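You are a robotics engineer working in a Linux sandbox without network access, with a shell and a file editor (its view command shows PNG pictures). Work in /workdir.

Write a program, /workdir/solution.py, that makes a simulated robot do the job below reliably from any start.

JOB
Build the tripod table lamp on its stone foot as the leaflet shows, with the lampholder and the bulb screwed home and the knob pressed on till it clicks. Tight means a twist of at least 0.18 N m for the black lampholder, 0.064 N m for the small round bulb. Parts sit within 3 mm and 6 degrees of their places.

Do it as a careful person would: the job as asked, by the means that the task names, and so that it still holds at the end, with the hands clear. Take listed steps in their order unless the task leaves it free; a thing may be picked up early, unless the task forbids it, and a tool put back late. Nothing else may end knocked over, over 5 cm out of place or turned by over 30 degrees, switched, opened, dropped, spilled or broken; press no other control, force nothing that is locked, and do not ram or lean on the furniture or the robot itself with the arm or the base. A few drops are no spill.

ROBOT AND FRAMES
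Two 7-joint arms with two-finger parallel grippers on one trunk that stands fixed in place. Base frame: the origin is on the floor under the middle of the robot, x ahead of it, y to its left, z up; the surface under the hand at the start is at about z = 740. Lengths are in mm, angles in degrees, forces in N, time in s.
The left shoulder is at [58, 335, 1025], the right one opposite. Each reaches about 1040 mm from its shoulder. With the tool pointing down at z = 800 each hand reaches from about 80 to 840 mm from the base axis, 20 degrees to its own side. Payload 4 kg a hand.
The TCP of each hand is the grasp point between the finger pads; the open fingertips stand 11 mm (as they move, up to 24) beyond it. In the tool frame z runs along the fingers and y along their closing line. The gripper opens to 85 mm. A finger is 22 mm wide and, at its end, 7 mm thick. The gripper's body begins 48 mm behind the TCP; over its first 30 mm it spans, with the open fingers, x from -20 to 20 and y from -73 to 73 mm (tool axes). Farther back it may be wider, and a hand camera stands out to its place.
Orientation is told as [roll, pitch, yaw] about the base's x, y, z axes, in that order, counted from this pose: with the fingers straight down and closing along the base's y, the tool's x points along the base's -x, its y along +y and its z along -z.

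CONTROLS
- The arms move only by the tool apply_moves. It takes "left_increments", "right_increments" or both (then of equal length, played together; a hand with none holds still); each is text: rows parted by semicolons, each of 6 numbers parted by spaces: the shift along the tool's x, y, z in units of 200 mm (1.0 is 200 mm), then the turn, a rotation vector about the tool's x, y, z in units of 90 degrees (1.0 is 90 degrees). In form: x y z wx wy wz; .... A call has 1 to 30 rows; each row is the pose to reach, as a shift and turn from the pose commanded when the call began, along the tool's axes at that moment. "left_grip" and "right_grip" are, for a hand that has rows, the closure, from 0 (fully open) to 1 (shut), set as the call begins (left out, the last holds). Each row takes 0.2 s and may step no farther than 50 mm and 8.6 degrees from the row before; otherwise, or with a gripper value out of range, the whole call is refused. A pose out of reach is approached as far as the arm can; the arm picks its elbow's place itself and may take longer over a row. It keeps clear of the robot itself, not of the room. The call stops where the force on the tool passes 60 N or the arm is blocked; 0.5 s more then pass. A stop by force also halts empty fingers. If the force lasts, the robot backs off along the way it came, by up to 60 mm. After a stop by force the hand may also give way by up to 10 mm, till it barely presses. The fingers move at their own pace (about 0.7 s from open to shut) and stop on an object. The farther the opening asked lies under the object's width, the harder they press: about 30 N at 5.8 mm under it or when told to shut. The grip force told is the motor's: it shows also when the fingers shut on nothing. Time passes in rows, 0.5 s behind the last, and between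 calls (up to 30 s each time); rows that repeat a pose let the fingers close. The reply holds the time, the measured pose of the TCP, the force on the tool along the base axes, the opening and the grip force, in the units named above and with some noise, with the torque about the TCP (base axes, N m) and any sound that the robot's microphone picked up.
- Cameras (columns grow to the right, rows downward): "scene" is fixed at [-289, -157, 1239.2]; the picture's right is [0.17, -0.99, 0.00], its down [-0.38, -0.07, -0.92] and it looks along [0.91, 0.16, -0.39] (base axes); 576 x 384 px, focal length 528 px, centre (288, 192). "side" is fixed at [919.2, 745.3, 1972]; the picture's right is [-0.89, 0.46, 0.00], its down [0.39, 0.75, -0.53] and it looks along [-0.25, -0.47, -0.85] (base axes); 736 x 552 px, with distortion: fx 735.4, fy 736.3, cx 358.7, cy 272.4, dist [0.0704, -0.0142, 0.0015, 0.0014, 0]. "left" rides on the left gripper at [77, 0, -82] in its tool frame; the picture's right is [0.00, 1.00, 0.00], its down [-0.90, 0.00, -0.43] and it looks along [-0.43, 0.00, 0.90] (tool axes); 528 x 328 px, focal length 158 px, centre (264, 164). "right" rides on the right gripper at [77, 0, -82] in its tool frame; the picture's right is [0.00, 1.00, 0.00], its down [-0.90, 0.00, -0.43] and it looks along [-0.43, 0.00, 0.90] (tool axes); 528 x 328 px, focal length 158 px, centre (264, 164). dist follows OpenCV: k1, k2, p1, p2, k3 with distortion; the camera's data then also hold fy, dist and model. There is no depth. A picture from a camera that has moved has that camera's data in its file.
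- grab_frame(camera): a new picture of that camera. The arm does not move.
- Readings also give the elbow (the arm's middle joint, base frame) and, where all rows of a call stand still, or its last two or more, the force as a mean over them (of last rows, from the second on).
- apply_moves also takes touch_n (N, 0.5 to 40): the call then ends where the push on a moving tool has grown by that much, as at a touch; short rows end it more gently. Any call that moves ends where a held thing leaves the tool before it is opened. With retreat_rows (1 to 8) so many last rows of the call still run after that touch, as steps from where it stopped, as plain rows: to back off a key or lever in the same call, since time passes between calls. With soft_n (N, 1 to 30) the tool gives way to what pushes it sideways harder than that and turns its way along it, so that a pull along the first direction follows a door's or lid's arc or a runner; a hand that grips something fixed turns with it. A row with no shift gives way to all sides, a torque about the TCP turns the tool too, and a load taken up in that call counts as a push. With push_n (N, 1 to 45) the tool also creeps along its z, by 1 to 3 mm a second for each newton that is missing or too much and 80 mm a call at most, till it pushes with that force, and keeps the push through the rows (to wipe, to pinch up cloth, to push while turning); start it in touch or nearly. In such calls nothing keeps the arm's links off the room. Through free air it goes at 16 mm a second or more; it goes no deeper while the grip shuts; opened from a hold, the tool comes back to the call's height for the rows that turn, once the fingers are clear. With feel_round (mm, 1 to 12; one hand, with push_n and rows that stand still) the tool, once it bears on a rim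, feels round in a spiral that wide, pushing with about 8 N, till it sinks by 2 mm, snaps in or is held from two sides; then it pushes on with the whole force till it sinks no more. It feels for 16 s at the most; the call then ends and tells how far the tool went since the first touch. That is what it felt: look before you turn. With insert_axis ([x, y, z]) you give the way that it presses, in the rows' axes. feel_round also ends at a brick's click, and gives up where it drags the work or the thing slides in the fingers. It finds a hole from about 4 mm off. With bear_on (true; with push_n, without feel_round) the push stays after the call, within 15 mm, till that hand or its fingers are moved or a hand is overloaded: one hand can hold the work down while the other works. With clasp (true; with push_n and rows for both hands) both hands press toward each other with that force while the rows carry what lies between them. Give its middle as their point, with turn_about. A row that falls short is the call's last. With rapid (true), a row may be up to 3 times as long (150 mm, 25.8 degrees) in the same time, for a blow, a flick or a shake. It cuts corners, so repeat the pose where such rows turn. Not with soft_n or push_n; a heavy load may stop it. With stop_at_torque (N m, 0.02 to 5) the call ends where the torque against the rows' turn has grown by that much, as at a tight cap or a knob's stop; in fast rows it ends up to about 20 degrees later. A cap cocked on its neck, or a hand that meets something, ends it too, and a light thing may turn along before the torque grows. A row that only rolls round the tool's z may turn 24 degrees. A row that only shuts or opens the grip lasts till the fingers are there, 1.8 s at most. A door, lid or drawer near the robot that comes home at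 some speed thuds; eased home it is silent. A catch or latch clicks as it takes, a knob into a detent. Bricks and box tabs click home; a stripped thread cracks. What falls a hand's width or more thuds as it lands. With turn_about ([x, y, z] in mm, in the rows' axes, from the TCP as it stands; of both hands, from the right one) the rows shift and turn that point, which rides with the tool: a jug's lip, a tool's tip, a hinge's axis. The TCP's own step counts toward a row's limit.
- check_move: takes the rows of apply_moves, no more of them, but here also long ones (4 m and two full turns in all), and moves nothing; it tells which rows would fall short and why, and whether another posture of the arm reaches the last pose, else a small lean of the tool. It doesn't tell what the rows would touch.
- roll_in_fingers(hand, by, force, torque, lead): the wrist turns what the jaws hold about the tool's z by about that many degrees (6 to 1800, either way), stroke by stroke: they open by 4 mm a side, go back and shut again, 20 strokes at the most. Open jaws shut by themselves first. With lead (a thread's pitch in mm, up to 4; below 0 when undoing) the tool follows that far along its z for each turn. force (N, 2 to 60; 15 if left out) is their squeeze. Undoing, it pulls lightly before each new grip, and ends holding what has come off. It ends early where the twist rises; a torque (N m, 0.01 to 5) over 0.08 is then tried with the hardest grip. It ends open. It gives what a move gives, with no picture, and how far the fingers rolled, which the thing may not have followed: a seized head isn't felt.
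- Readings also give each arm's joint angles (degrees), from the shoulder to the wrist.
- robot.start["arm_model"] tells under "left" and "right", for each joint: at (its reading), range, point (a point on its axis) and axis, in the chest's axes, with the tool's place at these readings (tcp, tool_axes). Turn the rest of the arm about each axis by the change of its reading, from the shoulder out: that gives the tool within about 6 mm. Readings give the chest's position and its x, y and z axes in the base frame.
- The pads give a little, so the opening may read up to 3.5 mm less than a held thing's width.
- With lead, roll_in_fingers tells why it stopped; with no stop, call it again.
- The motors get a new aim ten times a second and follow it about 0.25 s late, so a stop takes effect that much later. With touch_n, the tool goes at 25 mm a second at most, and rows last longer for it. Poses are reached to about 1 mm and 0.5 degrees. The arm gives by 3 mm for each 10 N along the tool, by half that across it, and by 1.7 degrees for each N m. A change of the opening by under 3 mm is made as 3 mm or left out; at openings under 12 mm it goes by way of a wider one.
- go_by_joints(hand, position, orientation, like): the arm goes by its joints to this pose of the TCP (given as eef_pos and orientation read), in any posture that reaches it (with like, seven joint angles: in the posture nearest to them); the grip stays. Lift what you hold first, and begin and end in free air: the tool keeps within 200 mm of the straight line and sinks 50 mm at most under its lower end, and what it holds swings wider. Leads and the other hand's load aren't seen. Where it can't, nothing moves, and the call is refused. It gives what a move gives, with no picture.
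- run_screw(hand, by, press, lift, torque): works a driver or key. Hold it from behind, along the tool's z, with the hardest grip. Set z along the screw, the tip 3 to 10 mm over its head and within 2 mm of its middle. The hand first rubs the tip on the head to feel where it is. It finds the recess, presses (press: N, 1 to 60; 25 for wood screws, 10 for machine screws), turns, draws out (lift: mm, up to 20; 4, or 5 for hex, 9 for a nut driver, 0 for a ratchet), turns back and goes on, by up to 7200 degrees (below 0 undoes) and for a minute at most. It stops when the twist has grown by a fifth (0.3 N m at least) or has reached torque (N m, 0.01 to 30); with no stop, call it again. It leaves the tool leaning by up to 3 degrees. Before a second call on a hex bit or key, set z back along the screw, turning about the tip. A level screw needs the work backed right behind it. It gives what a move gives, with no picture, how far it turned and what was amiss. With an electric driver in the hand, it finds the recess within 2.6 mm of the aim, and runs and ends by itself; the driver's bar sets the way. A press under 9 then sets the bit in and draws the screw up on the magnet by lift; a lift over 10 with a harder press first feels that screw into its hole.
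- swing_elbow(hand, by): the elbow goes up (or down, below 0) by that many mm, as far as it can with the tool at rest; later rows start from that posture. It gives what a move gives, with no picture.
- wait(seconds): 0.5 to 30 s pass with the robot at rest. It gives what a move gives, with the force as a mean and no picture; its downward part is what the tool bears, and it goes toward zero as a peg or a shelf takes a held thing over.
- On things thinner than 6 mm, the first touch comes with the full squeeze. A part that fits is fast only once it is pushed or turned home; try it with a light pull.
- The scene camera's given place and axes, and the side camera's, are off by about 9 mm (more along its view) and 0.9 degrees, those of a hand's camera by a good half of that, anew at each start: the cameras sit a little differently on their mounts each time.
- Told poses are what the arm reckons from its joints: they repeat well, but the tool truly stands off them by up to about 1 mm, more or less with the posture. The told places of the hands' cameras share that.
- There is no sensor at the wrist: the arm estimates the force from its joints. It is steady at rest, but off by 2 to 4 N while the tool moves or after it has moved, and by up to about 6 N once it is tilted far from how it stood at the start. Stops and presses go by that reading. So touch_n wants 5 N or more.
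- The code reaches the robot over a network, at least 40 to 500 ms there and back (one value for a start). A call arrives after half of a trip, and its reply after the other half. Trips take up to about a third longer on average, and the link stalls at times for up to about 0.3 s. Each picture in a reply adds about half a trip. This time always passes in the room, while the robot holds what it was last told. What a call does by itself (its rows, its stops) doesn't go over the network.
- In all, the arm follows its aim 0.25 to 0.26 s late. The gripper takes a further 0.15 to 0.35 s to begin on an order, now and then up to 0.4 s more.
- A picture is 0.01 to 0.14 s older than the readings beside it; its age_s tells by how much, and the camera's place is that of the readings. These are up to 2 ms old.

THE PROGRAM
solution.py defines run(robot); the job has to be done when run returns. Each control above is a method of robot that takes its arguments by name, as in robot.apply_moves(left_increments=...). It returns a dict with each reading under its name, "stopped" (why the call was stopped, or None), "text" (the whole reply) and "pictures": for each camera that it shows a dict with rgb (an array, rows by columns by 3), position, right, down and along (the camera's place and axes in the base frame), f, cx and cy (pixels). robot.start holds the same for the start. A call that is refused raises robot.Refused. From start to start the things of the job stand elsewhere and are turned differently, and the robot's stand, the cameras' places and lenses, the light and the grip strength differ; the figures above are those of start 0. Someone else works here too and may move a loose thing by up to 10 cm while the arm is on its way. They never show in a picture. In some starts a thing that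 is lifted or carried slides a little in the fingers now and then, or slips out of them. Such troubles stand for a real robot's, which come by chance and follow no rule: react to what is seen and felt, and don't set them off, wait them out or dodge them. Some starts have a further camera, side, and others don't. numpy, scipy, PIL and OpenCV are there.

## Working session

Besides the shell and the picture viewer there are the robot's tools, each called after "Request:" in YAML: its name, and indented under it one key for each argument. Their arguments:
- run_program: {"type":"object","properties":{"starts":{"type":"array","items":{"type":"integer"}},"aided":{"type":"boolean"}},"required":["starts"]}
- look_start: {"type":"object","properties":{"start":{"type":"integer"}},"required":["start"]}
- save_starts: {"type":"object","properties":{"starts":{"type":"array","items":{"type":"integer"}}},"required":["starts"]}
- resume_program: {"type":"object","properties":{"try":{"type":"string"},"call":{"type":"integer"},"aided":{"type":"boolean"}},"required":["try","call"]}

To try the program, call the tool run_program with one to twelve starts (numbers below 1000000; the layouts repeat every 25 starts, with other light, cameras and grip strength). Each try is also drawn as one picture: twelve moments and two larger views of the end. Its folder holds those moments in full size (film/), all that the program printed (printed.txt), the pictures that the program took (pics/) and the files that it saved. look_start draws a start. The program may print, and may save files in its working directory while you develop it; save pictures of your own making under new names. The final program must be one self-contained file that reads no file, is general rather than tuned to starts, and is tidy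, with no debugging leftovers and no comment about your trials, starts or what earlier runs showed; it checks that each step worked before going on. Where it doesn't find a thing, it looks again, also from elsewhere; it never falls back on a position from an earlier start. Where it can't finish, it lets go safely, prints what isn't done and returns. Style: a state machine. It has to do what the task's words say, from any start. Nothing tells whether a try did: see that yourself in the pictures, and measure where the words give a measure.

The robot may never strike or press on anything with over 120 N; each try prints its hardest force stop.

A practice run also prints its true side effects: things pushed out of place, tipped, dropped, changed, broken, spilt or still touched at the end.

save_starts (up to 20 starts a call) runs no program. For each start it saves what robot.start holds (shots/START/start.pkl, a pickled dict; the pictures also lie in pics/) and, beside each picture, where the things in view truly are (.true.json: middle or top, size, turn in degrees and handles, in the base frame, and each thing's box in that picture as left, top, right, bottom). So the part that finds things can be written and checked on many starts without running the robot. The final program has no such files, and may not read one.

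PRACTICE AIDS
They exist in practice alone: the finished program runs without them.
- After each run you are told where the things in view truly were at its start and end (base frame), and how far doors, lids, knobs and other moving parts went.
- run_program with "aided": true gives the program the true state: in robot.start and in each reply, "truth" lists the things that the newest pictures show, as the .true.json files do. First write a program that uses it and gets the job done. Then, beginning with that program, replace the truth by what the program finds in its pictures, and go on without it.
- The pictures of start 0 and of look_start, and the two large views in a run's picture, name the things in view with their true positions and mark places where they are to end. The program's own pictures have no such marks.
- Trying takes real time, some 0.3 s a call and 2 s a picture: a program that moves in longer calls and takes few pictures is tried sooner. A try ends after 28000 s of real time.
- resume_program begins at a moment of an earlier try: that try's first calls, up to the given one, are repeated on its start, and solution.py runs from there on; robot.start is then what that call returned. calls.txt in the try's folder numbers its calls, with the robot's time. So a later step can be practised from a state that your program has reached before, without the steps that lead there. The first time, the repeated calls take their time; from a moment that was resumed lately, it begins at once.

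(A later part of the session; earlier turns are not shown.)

```bash
cd /workdir && cat src/h_fitting.py src/g_bench.py
```

```text
# ---------------------------------------------------------------- fitting the parts

KNOB_HEIGHT = 16.0
MEETING = np.array([430.0, 60.0, 1120.0])
TIGHT = "the twist at the wrist rose"


def spiral(way, stretch, pitch=0.95):
    """Offsets to try round an aim, the likeliest first, where the doubt is so many times greater along this bearing."""
    points = np.array([((i + j % 2 / 2) * pitch, j * 0.866 * pitch, 0) for i in range(-9, 10) for j in range(-5, 6)])
    order = np.argsort(np.hypot(points[:, 0] / stretch, points[:, 1]), kind="stable")
    return list(standing(0, 0, 0, way).out(points[order]))


class Fitter(Bench):
    """Takes the parts and puts them together."""

    def __init__(self, robot):
        super().__init__(robot)
        self.rolled = dict.fromkeys(THREADS, 0.0)

    def take(self, name, plan):
        hand = plan.hand

        def grasp():
            return levelled(spun(self.scene[name].frame, plan.spin) * plan.grip, UP * (finger_tip(plan.width) - 6))
        hand.set_opening(plan.wide)
        self.travel(hand, hand.aloft(grasp()))
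        views = [hand.look()]
        self.confirm(views, name)
        self.mind_neighbours(views[0], name)
        self.approach(hand, grasp().shifted(UP * 25))
        views.append(hand.look())
        self.confirm(views, name)
        hand.move(grasp().shifted(UP * 20))
        hand.move(grasp(), step=3, touch_n=8)
        hand.grasp(self.scene[name].at(spun(self.scene[name].frame, plan.spin)), plan.grip, plan.width)

    def shift_foot(self, plan):
        """Carries the foot to its site, just clear of the table, and looks where it has come to stand."""
        hand = plan.hand
        self.take("foot", plan)
        hand.load = None
        hand.rise(10, step=3)
        for frame in plan.path[2:-1]:
            if hand.follow([hand.pose_for(frame.shifted(-UP * 20))], step=8, turn_step=3):
                break
        hand.lower(hand.aim.shifted(-UP * 12), force=12, step=1)
        self.scene.place("foot", standing(*hand.carried.p[:2], TABLE_Z, hand.carried.yaw - plan.spin))
        self.let_go(hand, FOOT.wide)
        self.confirm([self.look_at(hand, self.scene["foot"].frame.p, twist, OVERHEAD) for twist in (-50, 50)], "foot", 10)

    def let_go(self, hand, opening, rise=45):
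        hand.release(opening)
        hand.rise(rise)

    def lay(self, name, plan):
        """Lowers the part till it touches the table, and lets go of it."""
        hand = plan.hand
        self.approach(hand, hand.pose_for(plan.path[0].shifted(UP * 25)))
        hand.lower(hand.pose_for(plan.path[0].shifted(-UP * 15)))
        self.scene.last_seen[name] = plan.path[0]
        self.let_go(hand, plan.wide)

    def tip_out(self, name, hand):
        """Lets go of a leg just over the table with the hand leaning aside, so that it comes to lie flat and not on edge."""
        cloud, paths = self.scene.cloud(), list(berths(self.scene, name, hand, hand.carried.R))[-1][2]
        ways = [(hand.unwound(hand.pose_for(path[0].shifted(UP * 14))), side) for path in paths for side in (1, -1)]
        rooms = [min(min(hand.ease(pose) / 3, clearance(pose, 40, cloud)) for pose in (level, level.rolled(50 * side))) for level, side in ways]
        log("tip out", max(rooms))  #dbg
        if max(rooms, default=0) < 2:
            raise Hopeless("there is no room to turn the %s over" % name)
        level, side = ways[np.argmax(rooms)]
        self.approach(hand, level)
        self.scene.last_seen[name] = hand.carried
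        hand.play([level.rolled(angle * side) for angle in np.linspace(0, 50, 8)])
        hand.release(40)
        clear, angles = level.shifted(UP * 15 - hand.aim.R[:, 2] * 30), np.linspace(slope(hand.aim), 0, 8)
        hand.play([clear.rolled(angle * side) for angle in angles])

    def aim(self, name, plan):
        """Brings the part over its place, and takes a fresh bearing on that and on the part."""
        hand, base = plan.hand, plan.base

        def hover():
            return hand.pose_for(self.scene[base].frame * plan.path[-1])
        self.travel(hand, hand.aloft(hover().shifted(-heading(hover().azimuth) * (120 if plan.width > 50 else 60))))
        views = [hand.look()]
        self.confirm(views, base)
        self.mind_neighbours(views[0], base)
        for _ in range(3):
            self.approach(hand, hover())
            views.append(hand.look())
            if hand.track(views[-1], self.scene.standing()) < 1.2:
                break
        self.confirm(views, base)
        hand.move(*[hand.pose_for(self.scene[base].frame * frame) for frame in plan.path[:0:-1]], **GENTLY)

    def probe(self, hand, mouth, depth):
        """Comes down on the mouth, free of the arm's own small errors, and goes on till it touches; gives the level then."""
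        force, pace = (5.5, 0.6) if hand.load.kind == "leg" else (7.0, 1.0)
        for above, step in ((10, 3.0), (6, 2.0), (3, 1.5)):
            if hand.lower(hand.pose_for(mouth.shifted(UP * above)), step=step):
                return hand.level
            hand.trim(hand.hold.p)
        for down, step in ((min(depth, 7), pace), (depth - 9, 3.0), (depth, 1.5)):
            goal = hand.pose_for(mouth.shifted(-UP * down))
            if goal.p[2] < hand.aim.p[2] - 0.5 and hand.lower(goal, force if step < 1 else 7.0, step):
                break
        return hand.level

    def insert(self, hand, mouth, gap, tries):
        """Feels the load into a place that lies this gap below its mouth, trying round the aim where it meets a rim."""
        nominal = mouth.p[2] - TABLE_Z
        offsets, rims = [], []
        for _ in range(tries):
            if not offsets:
                offsets, rims = spiral(hand.aim.azimuth, 2.2 if hand.slid else 1.01), [nominal] * 2
                if gap < 6:
                    rims = [self.probe(hand, mouth.shifted(heading(hand.aim.azimuth + 90) * 4.5), 6)] * 2
                    log("rim", rims[0])  #dbg
                    hand.rise(8, step=3)
            log("offset", offsets[0][:2])  #dbg
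            level = self.probe(hand, mouth.shifted(offsets.pop(0)), gap + 6.5)
            log("try", hand.load.name, "level %.1f" % level, "off", (hand.carried.p - mouth.p)[:2], "F", hand.force)  #dbg
            if level < nominal - gap - 4.5:
                hand.rise(nominal + 12 - level, step=4)
                break
            if level < np.median(rims[-3:]) - gap + min(6, 0.45 * gap):
                return
            on_rim = -4 < level - nominal < 10
            touch = (hand.tool, mouth.p[2] - 0.5) if on_rim else None
            rims += [level] if on_rim else []
            hand.rise(max(4.0, nominal + 12 - level), step=4)
            if hand.track(hand.look(), self.scene.standing(), touch) > 1.2:
                offsets = []
        raise Misfit("the %s does not go in" % hand.load.name)

    def inspect(self, hand):
        """Shows the load to the other hand's camera from the side; tells whether that showed how it sits in the fingers."""
        other, side = self.other(hand), hand.outward
        self.ready(other)
        place = MEETING * (1, side, 1)
        self.travel(hand, Pose(place, 0, 0))
        self.busy.append(other)
        self.cross(other, Pose(place + (0, -170 * side, 48) - tool_axes(90 * side, 58) @ CAMERA_MOUNT.p, 90 * side, 58))
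        for azimuth in (0, -25, 25):
            hand.move(Pose(place, azimuth, 0))
            hand.rest()
            share, slide = slide_from_aside(other.look(), hand.tool, hand.opening, hand.load.at(hand.carried))
            log("inspect", share, slide.p[::2], turn_of(slide.R)[1])  #dbg
            if share > 0.55:
                hand.hold, hand.imprint, hand.slid = slide * hand.hold, None, True
                hand.track(hand.look())
                return True
        return False

    def leave(self, name, plan):
        """Lets go of a part that is in its place, and draws the hand clear."""
        hand, part = plan.hand, PARTS[name]
        self.scene.seat(name, "foot", plan.path[0])
        if part is LEG:
            hand.release(17)
            out = self.scene[name].frame.R[:, 0]
            hand.move(hand.aim.shifted(out * 4 + UP * 12), hand.aim.shifted(out * 10 + UP * 45), step=8)
        else:
            self.let_go(hand, part.wide, 30)

    def press_knob(self, hand):
        """Presses the knob with the edge of the shut fingers till it clicks."""
        hand.set_opening(0)
        edge = hand.aim.R @ (2 - PAD_HALF, 0, finger_tip(0))
        on_top = Pose(self.scene["knob"].frame.p + UP * KNOB_HEIGHT - edge, hand.aim.azimuth, hand.aim.tilt)
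        for step, ahead in ((1.5, 0), (3.0, 2.5), (4.5, 1)):
            pose = on_top.shifted(heading(on_top.azimuth) * ahead)
            hand.move(pose.shifted(UP * 14), pose.shifted(UP * 5), step=5)
            hand.lower(pose.shifted(-UP * 25), force=38, step=step)
            note(hand, "pressed")  #dbg
            hand.move(pose.shifted(UP * 25), step=8)
            if hand.clicked:
                return
        raise Trouble("the knob does not click")

    def screw(self, name, plan):
        """Turns a part that sits on its thread till it is tight."""
        hand, part, (lead, torque) = plan.hand, PARTS[name], THREADS[name]
        expected, rolled = 360 * (part.rest - part.seat) / lead, 0.0
        self.scene.seat(name, "foot", plan.path[0])
        if hand.slid:
            hand.release(part.wide)
            hand.move(levelled(self.scene[name].frame.shifted(UP * (part.rest - part.seat)) * plan.grip), step=2, turn_step=2)
        hand.load, tight = None, False
        while not tight and rolled < 2 * expected:
            hand.reply = self.robot.roll_in_fingers(hand=hand.side, by=720, force=20, torque=torque, lead=lead)
            rolled += max(1.0, float(re.search(r"fingers rolled: (-?[\d.]+)", hand.reply["text"]).group(1)))
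            tight = TIGHT in (hand.reply["stopped"] or "")
            log("rolled", rolled, hand.reply["stopped"], hand.tool.p)  #dbg
        hand.aim = hand.measured()
        self.let_go(hand, max(part.wide, hand.opening))
        hand.reset_aim()
        self.rolled[name] += rolled
        if not tight or self.rolled[name] < 0.5 * expected:
            raise Trouble("the %s has not been screwed home" % name)

    def seen_in_place(self, name, hand):
        """Looks whether the part stands in its place on the lamp."""
        scene = self.scene
        self.travel(hand, hand.aloft(hand.aim))
        views = [hand.look()]
        self.confirm(views, "foot", 6 if name in THREADS else 2)
        thing = scene[name].at(scene[name].frame)
        fit(views, {thing: (1, 1, 1, 2, 2, 2)}, (3, 2, 1.5), scene.standing())
        share, count = support(views, thing, scene.standing())
        off = scene[name].frame.inverse() * thing.frame
        log("check", name, off.p, turn_of(off.R), share, count)  #dbg
        return share > 0.5 and count >= 15 and norm(off.p) < 3


# ---------------------------------------------------------------- getting about and finding things

# Where to look for the foot: the hand, and the bearing and distance from its shoulder.
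OVERVIEWS = ((0, -25, 600), (0, 15, 480), (1, 20, 600), (1, -20, 520), (0, 55, 480), (1, 50, 480))
# What is looked for, and how: the spacing of the places and the turns that are tried, and the least match of colours and edges.
SEARCHES = {"foot": (8, (0,), 1.1), "leaflet": (10, range(0, 360, 5), 1.3), "shade": (6, (0,), 1.0),
            "board": (6, range(0, 360, 8), 0.85), "rack": (6, range(0, 360, 8), 1.25),
            "tube": (4, (0,), 1.2), "cup": (5, (0,), 1.2), "collar": (5, (0,), 1.25)}
KIT_SPREAD, MOVE_SPREAD, FALL_SPREAD = 480, 150, 250
ROUND_ABOUT = [0 * UP] + [heading(way) * 140 for way in (0, 120, 240)]
GLIMPSED, RECOGNISED, UNMISTAKABLE = 1.3, 1.4, 1.6  # ratings
OVERHEAD = 325  # the least height of a camera over the table at which the fingers clear the foot's rod


class Moved(Trouble):
    """A thing is not where it was last seen."""

    def __init__(self, name):
        super().__init__("the %s is not where it was" % name)
        self.name = name


def seats(scene, name):
    """The free places where a part can stand in something, as (base, slot)."""
    part = PARTS[name]
    return part.homes(scene) + [("foot", path[0].shifted(UP * (part.rest - part.seat))) for path in part.paths(scene)]


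def gone(view, thing, others, slack=1.0):
    """Whether a picture shows too few of a thing's edges for it to be there."""
    share, count = support([view], thing, others, slack)
    return count >= 10 and share < 0.42 - 3 / count


def rating(views, thing, others):
    """How well the pictures show a thing where it is, by its colours and its edges."""
    share, count = support(views, thing, others)
    return 1.5 * likeness(views, thing.shape, thing.frame.p[None], thing.frame.R)[0] + share * count / (count + 8)


def settle(scene, views, names, mounts=()):
    """Fits these things, with what stands in them, to the pictures; one that they do not show well stays where it was."""
    groups = [scene.group(name) for name in names]
    for reaches in ((4, 3, 2), (2, 1.5, 1.5)) if groups else ():
        fit(views, dict.fromkeys(groups, ON_TABLE), reaches, scene.standing(), mounts=mounts)
    for group in groups:
        log("settle", group.name, group.frame.p - scene[group.name].frame.p, group.frame.yaw, *support(views, group, scene.standing()))  #dbg
        if support(views, group, scene.standing())[0] > 0.55:
            scene.place(group.name, group.frame)


def variants(views, thing, inner):
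    """A thing that may be propped up on something: as guessed, tipped to suit the colours, and a leg rolled over from there too."""
    yield thing.at(thing.frame)
    tipped = thing.at(tumbled(views, thing, inner.out(WHOLE[thing.kind].middle)))
    yield tipped
    if thing.kind == "leg":
        yield thing.at(tipped.frame * inner * LEG_ROLL * inner.inverse())


def sightings(scene, name, views, centre, half):
    """Where the pictures may show a part that could lie anyhow round this place: (rating, frame), the likeliest first."""
    part, kind, others, close = PARTS[name], name.split()[0], scene.standing(), half < 100
    places = Heights(scene.cloud(["leaflet"]), margin=5).surfaces(area(centre, half, 3 if close else 4.5, TABLE_Z))
    guesses, seated, found, props = [], [], [], cKDTree(scene.cloud())
    for base, slot in seats(scene, name):
        thing, rocks = Thing(name, scene[base].frame * slot), base == "rack"
        if norm((thing.frame.out(WHOLE[kind].middle) - centre)[:2]) < half + 40:
            guesses.append((thing.at(thing.frame), Frame()))
            fit(views, {thing: (0.7, 0.7, 1, 3 * rocks, 0, 1)}, (8, 5, 3) * rocks + (2, 1.5), others, thing.frame.R)
            seated.append((rating(views, thing, others) + 0.3 * close, thing.frame))
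    for shape, inner in RESTS[kind][not part.stands:]:
        for turns in np.arange(0, 360, 10 if part is LEG else 30).reshape(2, -1) if 1 < inner.lean < 179 else [[0]]:
< truncated lines 294-296 >
...thers)
        if name in MARKS:
            turn_by_marks(views, thing, *MARKS[name])
        fit(views, {thing: ON_TABLE}, (2, 1.5), others)
        found.append((rating(views, thing, others), thing.frame * inner))
        for loose in variants(views, thing, inner) if close else ():
            fit(views, {loose: (8, 8, 8, 15, 15, 15)}, (6, 4, 3, 2, 1.5), others, pivot=inner.out(WHOLE[kind].middle))
            cloud = (loose.frame * inner).out(WHOLE[kind].cloud)
            rise = cloud[:, 2].min() - TABLE_Z
            doubt = 0.05 if props.query(cloud)[0].min() < 7 else 0.3 if rise > 2 else 0.15
            found.append((rating(views, loose, others) - doubt - 0.1 * max(0.0, -2 - rise), loose.frame * inner))
    parts = cKDTree(scene.cloud(set(scene.things) - set(PARTS)))
    found = [(quality - np.mean(parts.query(frame.out(WHOLE[kind].cloud))[0] < 3), frame) for quality, frame in found]
    return sorted(seated + found, key=lambda entry: -entry[0])


def right_way_round(views, thing, others, before):
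    """The thing's frame, or that with its ends swapped: whichever the pictures show, else the one that points as it did before."""
    ends, axis = [thing.frame, thing.frame * thing.shape.flip], unit(thing.shape.middle)
    if thing.kind in EITHER_WAY_UP:
        return min(ends, key=lambda frame: frame.lean)
    marks = []
    for frame in ends:
        end = Thing(thing.name, frame, ENDS["leg"] if thing.kind == "leg" else thing.shape)
        fit(views, {end: (1.5,) * 6}, (2, 1.5, 1.5), others, pivot=thing.shape.middle)
        end.shape = ENDS[thing.kind]
        seen = [support(views, end, others, slack) for slack in (0.4, 0.7, 1.0)]
        habit = (25 if thing.kind == "leg" else 3) * (frame.R @ axis) @ (before.R @ axis)
        marks.append(np.mean([(share - 0.3) * count for share, count in seen]) + habit)
    log("ends", np.array(marks))  #dbg
    return ends[np.argmax(marks)]


class Bench:
    """The two hands and the scene they work in."""

    def __init__(self, robot):
        self.robot, self.scene = robot, Scene()
        self.hands = [Hand(robot, "left"), Hand(robot, "right")]
        self.busy, self.doubts, self.fallen = list(self.hands), [], set()

    def nearest(self, point):
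        return min(self.hands, key=lambda hand: norm(hand.shoulder - point))

    def other(self, hand):
        return self.hands[hand is self.hands[0]]

    def cross(self, hand, goal):
        """Goes over everything to the lowest free place above the goal."""
        heights, skin = Heights(self.scene.cloud(), self.scene.unseen_top), hand.skin
        start, end = hand.aim, hand.unwound(goal)
        for _ in range(3):
            start, end = (hand.within_reach(heights.above(pose, skin)) for pose in (start, end))
        route = find_route(hand, start, end, skin, heights)
        if route is None:
            raise Trouble("the %s hand has no free way" % hand.side)
        rise, crossing, descent, roomy = route
        for stretch, step in (([start] + rise, 20), (crossing, 45 if roomy else 20), (descent, 20)):
            if stretch and (len(stretch) > 1 or norm(stretch[0].p - hand.aim.p) > 1):
                sinking = stretch[-1].p[2] < min(hand.aim.p[2], hand.aloft(stretch[-1]).p[2]) - 10
                pace = GENTLY if sinking else {"step": step}
                hand.sweep(thinned(hand.aim, stretch, step, step / 5.5), turn_step=step / 5.5, **pace)

    def park(self, hand):
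        if not (hand.wound_up and hand.straighten()):
            self.cross(hand, hand.parked())
            hand.go_by_joints(hand.aim, PLAIN_POSTURE)

    def travel(self, hand, goal):
        for other in self.busy:
            if other is not hand:
                self.park(other)
        self.busy = [hand]
        if hand.wound_up and norm(goal.p - hand.aim.p) + abs(wrap(goal.azimuth - hand.aim.azimuth)) > 60:
            hand.straighten()
        self.cross(hand, goal)

    def approach(self, hand, goal):
        self.travel(hand, goal)
        if norm(goal.p - hand.aim.p) > 1:
            hand.move(goal, **GENTLY)

    def look_at(self, hand, point, twist, height, tilt=25, beyond=0):
        """A picture from this height over a point of the table and so far beyond it, or as near to that as is free and in reach."""
        azimuth = bearing(point - hand.shoulder) + twist
        eye = np.array([point[0], point[1], TABLE_Z + height]) + heading(azimuth) * beyond
        pose = Pose(eye - tool_axes(azimuth, tilt) @ CAMERA_MOUNT.p, azimuth, tilt)
        self.travel(hand, hand.within_reach(hand.unwound(pose), 8))
        return hand.look()

    def look_round(self, hand, point, height=430, beyond=0):
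        views = [self.look_at(hand, point, twist, height, beyond=beyond) for twist in (-75, 0, 75)]
        if not hand.mount.known:
            seat_camera(views)
        return views

    def find(self, name, views, centre, half):
        """Looks for a thing that stands on the table, in these pictures and round a place; tells whether they show it."""
        scene = self.scene
        thing = scene.group(name) if name in scene.things else joined(name, Frame(), TRAYS.get(name, {}))
        others, with_legs = scene.standing(thing.members), name == "foot" and thing.members & set(RACK_SLOTS)
        spacing, turns, least = (6, range(-56, 57, 8), 0.85) if with_legs else SEARCHES[name]
        for view in views if "leaflet" in scene.things else ():
            view.blank(scene["leaflet"])
        places = Heights(scene.cloud(thing.members), margin=5).free(area(centre, half, spacing, TABLE_Z))
        found = []
        for frame in scan(views, thing.shape, places, yaws(thing.frame.yaw + np.array(turns))):
            candidate = thing.at(frame)
            if name in MARKS and not with_legs:
                fit(views, {candidate: ON_TABLE}, (4, 3), others)
                turn_by_marks(views, candidate, *MARKS[name])
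            fit(views, {candidate: ON_TABLE}, (4, 3, 2), others)
            colours = likeness(views, thing.shape, candidate.frame.p[None], candidate.frame.R)[0]
            found.append((colours + support(views, candidate, others, 1.5)[0], candidate.frame))
        quality, frame = max(found, key=lambda entry: entry[0])
        log("find", name, frame.p, frame.yaw, np.array([q for q, _ in found]))  #dbg
        if quality > least:
            fresh = name not in scene.things
            scene.place(name, frame)
            for rider, slot in TRAYS.get(name, {}).items() if fresh else ():
                scene.seat(rider, name, slot)
        return quality > least

    def find_foot(self):
        """Finds the foot; gives the hand that has looked at it and its pictures."""
        for index, way, distance in OVERVIEWS:
            spot = self.hands[index].shoulder + heading(way) * distance
            views = [self.look_at(self.hands[index], spot, 0, 445)]
            guess = scan(views, SHAPES["foot"], area(spot, 450, 8, TABLE_Z), [EYE], 1)[0].p
            log("overview", guess, likeness(views, SHAPES["foot"], guess[None]))  #dbg
            if likeness(views, SHAPES["foot"], guess[None])[0] > 0.45:
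                hand = self.nearest(guess)
                views = self.look_round(hand, guess)
                if self.find("foot", views, guess, MOVE_SPREAD):
                    return hand, views
        raise Trouble("the foot is nowhere to be seen")

    def survey(self):
        """Finds all things of the job."""
        self.busy = [hand for hand in self.busy if not hand.straighten()]
        hand, views = self.find_foot()
        centre, seen = self.scene["foot"].frame.p, list(views)
        spots = [centre + heading(bearing(centre) + way) * 260 for way in (90, 180, -90, 0)]
        while True:
            missing = [name for name in SEARCHES if name not in self.scene.things and not self.find(name, seen, centre, KIT_SPREAD)]
            if not missing:
                break
            if not spots:
                raise Trouble("not to be seen: the " + ", the ".join(missing))
            seen = views + self.look_round(self.nearest(spots[0]), spots.pop(0), 400)
        self.scene.mark_ground()
        views = self.calibrate(hand, views)
        for twist in (60, -60, 120, -120):
            views.append(self.look_at(hand, self.scene["foot"].frame.p, twist, OVERHEAD))
            self.confirm(views[-1:], "foot", 5)
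            if turn_by_shaft(views[6:], self.scene["foot"]):
                return
        raise Trouble("the knob's shaft is not to be seen")

    def calibrate(self, hand, views=None):
        """Fits the camera's mount to pictures of the things from far and near; gives these pictures."""
        scene = self.scene
        hand.set_opening(FULL_OPENING)
        views = views or self.look_round(hand, scene["foot"].frame.p, 400)
        views += [self.look_at(hand, scene["board"].frame.p, twist, 200, 10) for twist in (70, -70, 0)]
        views.append(self.look_at(hand, scene["foot"].frame.p, 0, OVERHEAD))
        seat_camera(views)
        settle(scene, views, [group.name for group in scene.groups(["leaflet"])], [hand.mount])
        log("mount", hand.side, hand.mount.offset)  #dbg
        hand.mount.fitted = True
        return views

    def ready(self, hand):
        """Tells whether the hand's camera was calibrated already, and sees to it if not."""
        was_fitted = hand.mount.fitted
        if not was_fitted:
            self.calibrate(hand)
        return was_fitted

    def search(self, hand, name):
        """Looks for a thing that is no longer where it was: from above that place, then from round about."""
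        centre = self.scene[name].frame.p
        for shift in ROUND_ABOUT:
            if self.find(name, self.look_round(hand, centre + shift, 380, -180 * bool(hand.load)), centre, MOVE_SPREAD + norm(shift)):
                return
        raise Trouble("the %s is nowhere to be seen" % name)

    def clear_view(self, hand):
        self.travel(hand, hand.aloft(hand.aim))
        if not hand.load:
            hand.set_opening(FULL_OPENING)

    def examine(self, hand, name, frame):
        """Takes a close look at a part that seems to be at this frame; tells whether it is thereabouts, and notes how."""
        scene, shape, part = self.scene, WHOLE[name.split()[0]], PARTS[name]
        middle = frame.out(shape.middle)
        scene.place(name, frame, shape)
        self.clear_view(hand)
        views = [self.look_at(hand, middle, twist, middle[2] - TABLE_Z + 140, tilt, beyond)
                 for twist, tilt, beyond in ((-135, 0, 77), (-45, 0, 77), (0, 15, 0), (45, 0, 77), (135, 0, 77))]
        del scene.things[name]
        settle(scene, views, [base for base in ("foot", *TRAYS) if norm((scene[base].frame.p - middle)[:2]) < 100])
        quality, frame = sightings(scene, name, views, middle, 45)[0]
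        log("examine", name, quality, frame.out(shape.middle), "lean %.1f" % frame.lean, "axis", frame.R[:, 2])  #dbg
        witness(self, name, views, frame)  #dbg
        if quality < RECOGNISED:
            return False
        scene.place(name, right_way_round(views, Thing(name, frame, shape), scene.standing(), scene.last_seen[name]), shape)
        for base, slot in seats(scene, name):
            off = (scene[base].frame * slot).inverse() * scene[name].frame
            if norm(off.p[:2]) < 3 and part.seat - part.rest - 3.5 < off.p[2] < 3.5 and off.lean < 8 and (part is not LEG or abs(off.yaw) < 15):
                scene.seat(name, base, slot.shifted(UP * np.clip(off.p[2], part.seat - part.rest, 0)) if base == "foot" else slot * off)
                log("seated", name, base, off.p, off.lean)  #dbg
        return True

    def seek(self, hand, name):
        """Finds a part that is not in the scene: where it was last seen, or from above that place, or from round about."""
        scene, last = self.scene, self.scene.last_seen[name]
        if not hand.load and name not in self.fallen and self.examine(hand, name, last):
            return
        self.fallen.discard(name)
        self.clear_view(hand)
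        for shift, known in [(shift, scene.standing()) for shift in ROUND_ABOUT] + [(0 * UP, [scene["leaflet"]])]:
            views = self.look_round(hand, last.p + shift, 350, -50)
            for view, thing in itertools.product(views, known):
                view.blank(thing)
            tried = []
            for quality, frame in sightings(scene, name, views, last.p + shift, FALL_SPREAD):
                middle = frame.out(WHOLE[name.split()[0]].middle)
                if quality > GLIMPSED and len(tried) < 3 and all(norm(middle - other) > 35 for other in tried):
                    log("glimpse", name, quality, middle, frame.lean)  #dbg
                    tried.append(middle)
                    if hand.load and quality > UNMISTAKABLE:
                        return scene.place(name, frame, WHOLE[name.split()[0]])
                    if not hand.load and self.examine(hand, name, frame):
                        return
        raise Hopeless("the %s is nowhere to be seen" % name)

    def confirm(self, views, name, turning=2.0):
        """Fits a thing, and what it stands with, to these pictures. The newest of them must show it."""
        scene = self.scene
        group, others = scene.group(scene.base_of(name)), scene.standing()
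        before = group.frame  #dbg
        fit(views, {group: (*ON_TABLE[:5], turning)}, (4, 3, 2, 1.5), others)
        log("confirm", group.name, group.frame.p - before.p, wrap(group.frame.yaw - before.yaw), *support(views[-1:], group, others))  #dbg
        if gone(views[-1], group, others):
            raise Moved(group.name)
        scene.place(group.name, group.frame)
        if name != group.name:
            thing, play = scene[name].at(scene[name].frame), 0.3 if name in RACK_SLOTS else 2.0
            fit(views, {thing: (play, play, 0, 0, 0, 0)}, (2, 1.5, 1.5), others)
            if group.name == "rack" and gone(views[-1], thing, others):
                fit(views, {thing: (play, play, 0, 3, 0, 0)}, (8, 5, 3, 2, 1.5), others, thing.frame.R)
            log("confirm", name, thing.frame.p - scene[name].frame.p, *support(views[-1:], thing, others))  #dbg
            if gone(views[-1], thing, others):
                raise Moved(name)
            scene.seat(name, group.name, group.frame.inverse() * thing.frame)

    def mind_neighbours(self, view, name):
        """Checks that the things round this one are still where they were."""
        scene = self.scene
        singles = [scene[rider] for rider in scene.slots("board")]
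        for thing in scene.groups(["leaflet"]) + singles:
            near = norm(thing.frame.p - scene[name].frame.p) < 300
            if near and self.doubts.count(thing.name) < 3 and gone(view, thing, scene.standing(), 2.0):
                log("neighbour", thing.name, *support([view], thing, scene.standing(), 2.0))  #dbg
                self.doubts.append(thing.name)
                raise Moved(thing.name)
```

```bash
cd /workdir && cat src/a_base.py src/d_arm.py src/e_scene.py
```

```text
"""Builds the tripod table lamp with two arms and their hand cameras.

Lengths are in mm, angles in degrees, forces in N; places are in the base frame.
A tool pose is (position, azimuth, tilt) with a level closing line: the azimuth is
that of the camera's side of the hand, and a tilt above 0 leans the fingers that way.
"""
import collections
import copy
import itertools
import re

import cv2
import numpy as np
from scipy.spatial import ConvexHull, cKDTree
from scipy.spatial.transform import Rotation

UP = np.array([0.0, 0.0, 1.0])
EYE = np.eye(3)
TABLE_Z = 740.0


class Trouble(Exception):
    """A step could not be done as planned."""


class Hopeless(Trouble):
    """A step could not be done, and trying it often will not help."""


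class Misfit(Trouble):
    """What is held does not sit in the fingers as it was thought to."""


def wrap(angle):
    return (angle + 180.0) % 360.0 - 180.0


def heading(angle):
    a = np.radians(angle)
    return np.array([np.cos(a), np.sin(a), 0.0])


def bearing(vector):
    return float(np.degrees(np.arctan2(vector[1], vector[0])))


def norm(vector):
    return float(np.linalg.norm(vector))


def unit(vector):
    return vector / (np.linalg.norm(vector, axis=-1, keepdims=True) + 1e-12)


def turn(rotvec):
    return cv2.Rodrigues(np.radians(np.asarray(rotvec, float)))[0]


def turn_of(matrix):
    return Rotation.from_matrix(matrix).as_rotvec(degrees=True)


def tool_axes(azimuth, tilt):
    c, s = np.cos(np.radians(tilt)), np.sin(np.radians(tilt))
    x, z = heading(azimuth) * c + UP * s, heading(azimuth) * s - UP * c
    return np.column_stack([x, np.cross(z, x), z])


class Frame:
    """A rigid placement: origin p and axes R."""

    def __init__(self, p=(0, 0, 0), R=EYE):
        self.p, self.R = np.array(p, float), np.array(R, float)

    def out(self, points):
        return np.asarray(points, float) @ self.R.T + self.p

    def into(self, points):
        return (np.asarray(points, float) - self.p) @ self.R

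    def __mul__(self, other):
        return Frame(self.out(other.p), self.R @ other.R)

    def inverse(self):
        return Frame(-self.p @ self.R, self.R.T)

    def shifted(self, shift):
        return Frame(self.p + shift, self.R)

    @property
    def yaw(self):
        return bearing(self.R[:, 0])

    @property
    def lean(self):
        return float(np.degrees(np.arccos(np.clip(self.R[2, 2], -1, 1))))


def standing(x, y, z, yaw=0.0):
    return Frame((x, y, z), turn((0, 0, yaw)))


def spun(frame, angle):
    return frame * standing(0, 0, 0, angle)


class Pose(Frame):
    """A tool pose with a level closing line."""

    def __init__(self, p, azimuth, tilt):
        super().__init__(p, tool_axes(azimuth, tilt))
        self.azimuth, self.tilt = float(azimuth), float(tilt)

    def shifted(self, shift):
        return Pose(self.p + shift, self.azimuth, self.tilt)

    def at_height(self, z):
        return Pose((self.p[0], self.p[1], z), self.azimuth, self.tilt)

    def rolled(self, angle):
        """The pose leaned aside, its closing line off level by this much."""
        pose = copy.copy(self)
        pose.R = turn(heading(self.azimuth) * angle) @ self.R
        return pose

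    def toward(self, other, share):
        return Pose(self.p + (other.p - self.p) * share, self.azimuth + (other.azimuth - self.azimuth) * share,
                    self.tilt + (other.tilt - self.tilt) * share)


# ---------------------------------------------------------------- arms

WRIST_BACK = 310.0
UPPER_ARM, FOREARM = 420.8, 314.4
WRIST_REACH = (255.0, 730.0)
FULL_OPENING = 85.0


def rows_text(rows):
    return ";".join(" ".join("%.5f" % v for v in row) for row in rows)


class Arm:
    """One arm: keeps its commanded pose and turns tool poses into rows."""

    def __init__(self, robot, side):
        self.robot, self.side, self.reply = robot, side, robot.start
        model = robot.start["arm_model"][side]
        chest = Frame(robot.start["chest position"], np.array(robot.start["chest axes"]).T)
        self.shoulder = chest.out(model["point"][1])
        self.outward = np.sign(self.shoulder[1])
        self.roll_sign = -np.sign(np.dot(model["axis"][6], model["tool_axes"][2]))
        self.aim = self.measured()
        self.clicked = False

    def read(self, key):
        return self.reply[self.side + "_" + key]

    @property
    def tool(self):
        R = Rotation.from_euler("xyz", self.read("orientation"), degrees=True).as_matrix()
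        return Frame(self.read("eef_pos"), R @ np.diag([-1.0, 1.0, -1.0]))

    @property
    def opening(self):
        return float(self.read("opening"))

    @property
    def force(self):
        return np.array(self.read("wrist_force"), float)

    def measured(self):
        tool = self.tool
        rough = self.bearing_to(tool) + self.roll_sign * self.read("joint angles")[6]
        azimuth = rough + wrap(bearing(tool.R[:, 1]) + 90 - rough)
        pose = Pose(tool.p, azimuth, np.degrees(np.arctan2(tool.R[2, 0], -tool.R[2, 2])))
        pose.R = tool.R
        return pose

    def trim(self, point=(0, 0, 0)):
        """In free air: takes up what lies between the commanded pose and the measured one, at this point of the tool."""
        if norm(turn_of(self.tool.R @ self.aim.R.T)) > 0.7:
            self.aim = self.measured()
        else:
            self.aim = copy.copy(self.aim)
            self.aim.p = self.aim.p + self.tool.out(point) - self.aim.out(point)

    def wrist(self, pose):
        return pose.p - pose.R[:, 2] * WRIST_BACK - self.shoulder

    def bearing_to(self, pose):
        return bearing(self.wrist(pose))

    def twist(self, pose):
        """How far the hand is rolled from the middle of its range at this pose."""
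        return wrap(pose.azimuth - self.bearing_to(pose))

    def unwound(self, pose):
        """The same pose, its azimuth counted the way round that the wrist can roll."""
        return Pose(pose.p, self.bearing_to(pose) + self.twist(pose), pose.tilt)

    def ease(self, pose):
        """How far inside its reach and its joints' ranges the arm is at this pose, in about mm."""
        wrist = self.wrist(pose)
        span = norm(wrist)
        corner = np.arccos(np.clip((span ** 2 + FOREARM ** 2 - UPPER_ARM ** 2) / (2 * span * FOREARM), -1, 1))
        slope = np.arcsin(wrist[2] / span) - corner
        forearm = heading(bearing(wrist)) * np.cos(slope) + UP * np.sin(slope)
        x, y, z = pose.R.T
        hinge = np.cross(z, forearm)
        bend = np.degrees(np.arccos(np.clip(forearm @ z, -1, 1)))
        bend_down = np.degrees(np.arctan2(hinge @ heading(bearing(wrist) - 90), forearm @ z))
        roll, way = np.degrees(np.arctan2(hinge @ x, hinge @ y)), bearing(wrist) * self.outward
        return min(WRIST_REACH[1] - span, span - WRIST_REACH[0], 3 * (114 - bend), 3 * (bend_down - 5),
                   2 * (158 - max(abs(roll), abs(self.twist(pose)))), norm(wrist[:2]) - 130,
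                   3 * (115 - way), 3 * (68 + way), wrist[1] * self.outward + 620)

    def polar(self, pose):
        """A pose told by its wrist's bearing and distance, the TCP's height, the twist and the tilt."""
        return np.array([self.bearing_to(pose), norm(self.wrist(pose)[:2]), pose.p[2], pose.azimuth - self.bearing_to(pose), pose.tilt])

    def from_polar(self, polar, least=0.0):
        """The pose told that way; rolled back, and drawn in or out, as far as it takes to be in reach."""
        way, distance, z, twist, tilt = polar
        azimuth = way + np.clip(twist, -150, 150)
        back = tool_axes(azimuth, tilt)[:, 2] * WRIST_BACK
        rise = z - back[2] - self.shoulder[2]
        limits = np.sqrt(np.maximum((np.array(WRIST_REACH) + (least + 1, -least - 1)) ** 2 - rise ** 2, 0))
        for change in (*sorted(range(-240, 240, 8), key=abs), 0):
            pose = Pose(self.shoulder + heading(way) * (np.clip(distance, *limits) + change) + back, azimuth, tilt).at_height(z)
            if self.ease(pose) >= least:
                break
        return pose

    def within_reach(self, pose, least=0.0):
        return pose if self.ease(pose) >= least else self.from_polar(self.polar(pose), least)

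    def poses_along(self, waypoints, step, turn_step):
        poses, last = [], self.aim
        for pose in waypoints:
            swing = np.hypot(pose.azimuth - last.azimuth, pose.tilt - last.tilt)
            count = int(max(1, np.ceil(norm(pose.p - last.p) / step), np.ceil(swing / turn_step)))
            poses += [last.toward(pose, (i + 1) / count) for i in range(count)]
            last = pose
        return poses

    def rows_to(self, poses):
        rows, last = [], np.zeros(3)
        for pose in poses:
            short = turn_of(self.aim.R.T @ pose.R)
            last = min((short, short - 360 * unit(short)), key=lambda way: norm(way - last))
            rows.append(np.r_[self.aim.into(pose.p) / 200, last / 90])
        return rows_text(rows)

    def play(self, poses, opening=None, **options):
        """One call of apply_moves; returns why it stopped, or None."""
        options[self.side + "_increments"] = self.rows_to(poses)
        if opening is not None:
            options[self.side + "_grip"] = float(np.clip(1 - opening / FULL_OPENING, 0, 1))
        self.reply = self.robot.apply_moves(**options)
        stopped = self.reply["stopped"]
        if not stopped:
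            self.aim = poses[-1]
        elif "row's line" in stopped:
            line = poses[-1].p - self.aim.p
            self.aim = self.aim.toward(poses[-1], (self.tool.p - self.aim.p) @ line / max(line @ line, 1e-6))
        else:
            self.aim = self.measured()
        self.clicked |= any(sound in self.reply["text"] for sound in ("snap", "click"))
        return stopped

    def follow(self, waypoints, step=45.0, turn_step=8.2, opening=None, **options):
        """Goes through the waypoints; returns why it stopped, or None."""
        poses = self.poses_along(waypoints, step, turn_step)
        for i in range(0, len(poses), 30):
            stopped = self.play(poses[i:i + 30], opening, **options)
            if stopped:
                return stopped
            if norm(self.aim.p - self.tool.p) > 8:
                return "fell short"
        return None

    def set_opening(self, opening):
        self.play([self.aim], opening)

    def rest(self, seconds=0.5):
        self.reply = self.robot.wait(seconds=seconds)

    def go_by_joints(self, pose, like):
        """In free air: goes to a pose, in the posture nearest to these joint angles."""
        angles = Rotation.from_matrix(pose.R @ np.diag([-1.0, 1.0, -1.0])).as_euler("xyz", degrees=True)
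        try:
            self.reply = self.robot.go_by_joints(hand=self.side, position=pose.p.tolist(), orientation=angles.tolist(), like=list(like))
        except self.robot.Refused:
            log("go_by_joints refused")  #dbg
            return False
        self.aim = self.measured() if self.reply["stopped"] else self.unwound(pose)
        return not self.reply["stopped"]

    def reset_aim(self):
        """Makes the pose that is measured the one that is commanded."""
        self.aim = self.measured()
        self.go_by_joints(self.aim, self.read("joint angles"))


# ---------------------------------------------------------------- the scene

CELL = 4.0
MAP_CORNER, MAP_SIZE = np.array([-400.0, -1200.0]), np.array([480, 600])
TRAVEL_MARGIN = 12.0
TRAVEL_FLOOR = TABLE_Z + ROD_TOP + 30


class Scene:
    """The things on the table. A rider stands in a tray or on the foot, and goes where that goes."""

    def __init__(self):
        self.things, self.riders, self.last_seen = {}, {}, {}
        self.unseen_top = TABLE_Z + SHAPES["leaflet"].height
        self.ground = None

    def __getitem__(self, name):
        return self.things[name]

    def copy(self):
        scene = copy.copy(self)
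        scene.things, scene.riders = {name: thing.at(thing.frame) for name, thing in self.things.items()}, dict(self.riders)
        return scene

    def mark_ground(self):
        """Takes it that all things have been seen, and that there is table between them."""
        outline = self.cloud() * (1, 1, 0)
        self.unseen_top, self.ground = TABLE_Z, Solid(np.vstack([outline, outline + UP * 2 * TABLE_Z]))

    def place(self, name, frame, shape=None):
        """The thing stands by itself at this frame."""
        self.riders.pop(name, None)
        if shape or name not in self.things:
            self.things[name] = Thing(name, frame, shape)
        self.things[name].frame = frame
        for rider, (base, slot) in self.riders.items():
            if base == name:
                self.things[rider].frame = frame * slot

    def seat(self, name, base, slot):
        self.place(name, self.things[base].frame * slot, SHAPES[name.split()[0]])
        self.riders[name] = (base, slot)

    def remove(self, name):
        self.riders.pop(name, None)
        self.last_seen[name] = self.things.pop(name).frame

    def base_of(self, name):
        return self.riders[name][0] if name in self.riders else name

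    def slots(self, base):
        return {name: slot for name, (other, slot) in self.riders.items() if other == base}

    def group(self, name):
        """The thing together with what stands in or on it, as one."""
        thing = self.things[name]
        return joined(name, thing.frame, self.slots(name)) if self.slots(name) else thing.at(thing.frame)

    def groups(self, without=()):
        return [self.group(name) for name in self.things if name not in self.riders and name not in without]

    def standing(self, without=()):
        return [thing for name, thing in self.things.items() if name not in without]

    def cloud(self, without=()):
        return np.vstack([np.zeros((0, 3))] + [thing.cloud for thing in self.standing(without)])


def joined(base, frame, slots):
    pieces = [(SHAPES[name.split()[0]], slot, 0.5) for name, slot in slots.items()]
    pieces.insert(len(pieces) if base in TRAYS else 0, (SHAPES[base.split()[0]], Frame(), 1.0))
    shape = Shape(SHAPES[base.split()[0]].radius, max(piece.height + slot.p[2] for piece, slot, _ in pieces))
    for piece in pieces:
        shape.include(*piece)
    return Thing(base, frame, shape, slots)


class Heights:
    """The tops of all things as a map, grown by a margin."""

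    def __init__(self, cloud, floor=TABLE_Z, margin=TRAVEL_MARGIN):
        tops = np.full(MAP_SIZE, floor, np.float32)
        np.maximum.at(tops, self.cells(cloud), cloud[:, 2])
        size = 2 * int(np.ceil(margin / CELL)) + 1
        self.tops = cv2.dilate(tops, cv2.getStructuringElement(cv2.MORPH_ELLIPSE, (size, size))) + margin
        self.margin = margin

    def free(self, places):
        """Those of these places that lie on top, with nothing on them."""
        return places[np.abs(self.tops[self.cells(places)] - self.margin - places[:, 2]) < 2]

    def surfaces(self, places):
        """These places, and those above them on top of whatever stands there."""
        tops = np.column_stack([places[:, :2], self.tops[self.cells(places)] - self.margin])
        return np.vstack([places, tops[tops[:, 2] > places[:, 2] + 2]])

    @staticmethod
    def cells(points):
        return tuple(((points[:, :2] - MAP_CORNER) / CELL).astype(int).clip(0, MAP_SIZE - 1).T)

    def lift(self, pose, skin):
        """How much higher the hand and its load must be to pass over everything."""
        points = pose.out(skin)
        return float((self.tops[self.cells(points)] - points[:, 2]).max())

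    def above(self, pose, skin):
        return pose.shifted(UP * max(0.0, self.lift(pose, skin)))


def clearance(pose, opening, cloud, cap=15.0):
    """The gap between the hand and the nearest of these points, or between its body and the table."""
    local = pose.into(cloud)
    local = local[(np.abs(local[:, 0] - 24) < 84 + cap) & (np.abs(local[:, 1]) < 75 + cap) & (local[:, 2] < 25 + cap)]
    gap = min(cap, pose.out(BODY_CORNERS)[:, 2].min() - TABLE_Z)
    for solid in hand_solids(opening):
        low, high = solid.corners.min(axis=0) - cap, solid.corners.max(axis=0) + cap
        near = local[np.all((local > low) & (local < high), axis=1)]
        if len(near):
            gap = min(gap, float(solid.distance(near).min()))
    return gap


def routes(arm, start, goal, skin):
    """Ways from one pose to another, as (rise, crossing, descent, whether it is a roomy one); the roomier ones first."""
    a, b = arm.polar(start), arm.polar(goal)
    extent = max(norm(goal.p - start.p), 3 * abs(b[3] - a[3]), 5 * abs(b[4] - a[4]), 10 * abs(b[0] - a[0]))
    if extent < 130:
        yield [], [start.toward(goal, share) for share in np.linspace(0, 1, int(extent / 12) + 2)[1:]], [], True
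    level = max(a[2], b[2])
    floor = max(level, TRAVEL_FLOOR - min(((pose.out(skin) - pose.p)[:, 2].min() for pose in (start, goal))))
    high, low = list(floor + np.arange(0, 200, 30)), list(np.arange(floor - 30, level - 1, -30))
    plain, bowed = ((0, 0), (0, 1)), ((-70, 0), (70, 0), (-150, 0))
    for heights, shapes in ((high, plain), (high, bowed), (low, plain + bowed)):
        for z, (bow, upright) in itertools.product(heights, shapes):
            shares = np.linspace(0, 1, int((extent + 3 * abs(bow)) / 12) + 2)
            way = a + (b - a) * shares[:, None]
            way[:, 1] += bow * np.sin(np.pi * shares)
            way[:, 2] = z
            way[:, 4] *= 1 - upright * np.sin(np.pi * shares)
            crossing = [arm.from_polar(polar) for polar in way]
            rise = [arm.from_polar(np.r_[a[:2], h, a[3:]]) for h in np.arange(z, a[2] + 3, -14)[::-1]]
            descent = [arm.from_polar(np.r_[b[:2], h, b[3:]]) for h in np.arange(z - 14, b[2] + 3, -14)]
            yield rise, crossing[1:], descent + [goal], heights is high and not bow
    for offsets in np.random.default_rng(0).uniform((-12, -130, 0, 0, 0), (12, 60, 200, 0, 0), (300, 2, 5)):
        up, down = a + offsets[0], b + offsets[1]
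        yield *([arm.from_polar(polar) for polar in np.linspace(p, q, count)[1:]] for p, q, count in
                ((a, up, 16), (up, down, int(extent / 12) + 16))), [arm.from_polar(polar) for polar in np.linspace(down, b, 16)[1:-1]] + [goal], False


def find_route(arm, start, goal, skin, heights):
    """The first way that is in reach and clear of everything, or None."""
    least = min(0.0, arm.ease(start), arm.ease(goal)) - 3
    for route in routes(arm, start, goal, skin):
        if all(arm.ease(pose) >= least and heights.lift(pose, skin) < 2 for stretch in route[:3] for pose in stretch):
            return route
    return None
```

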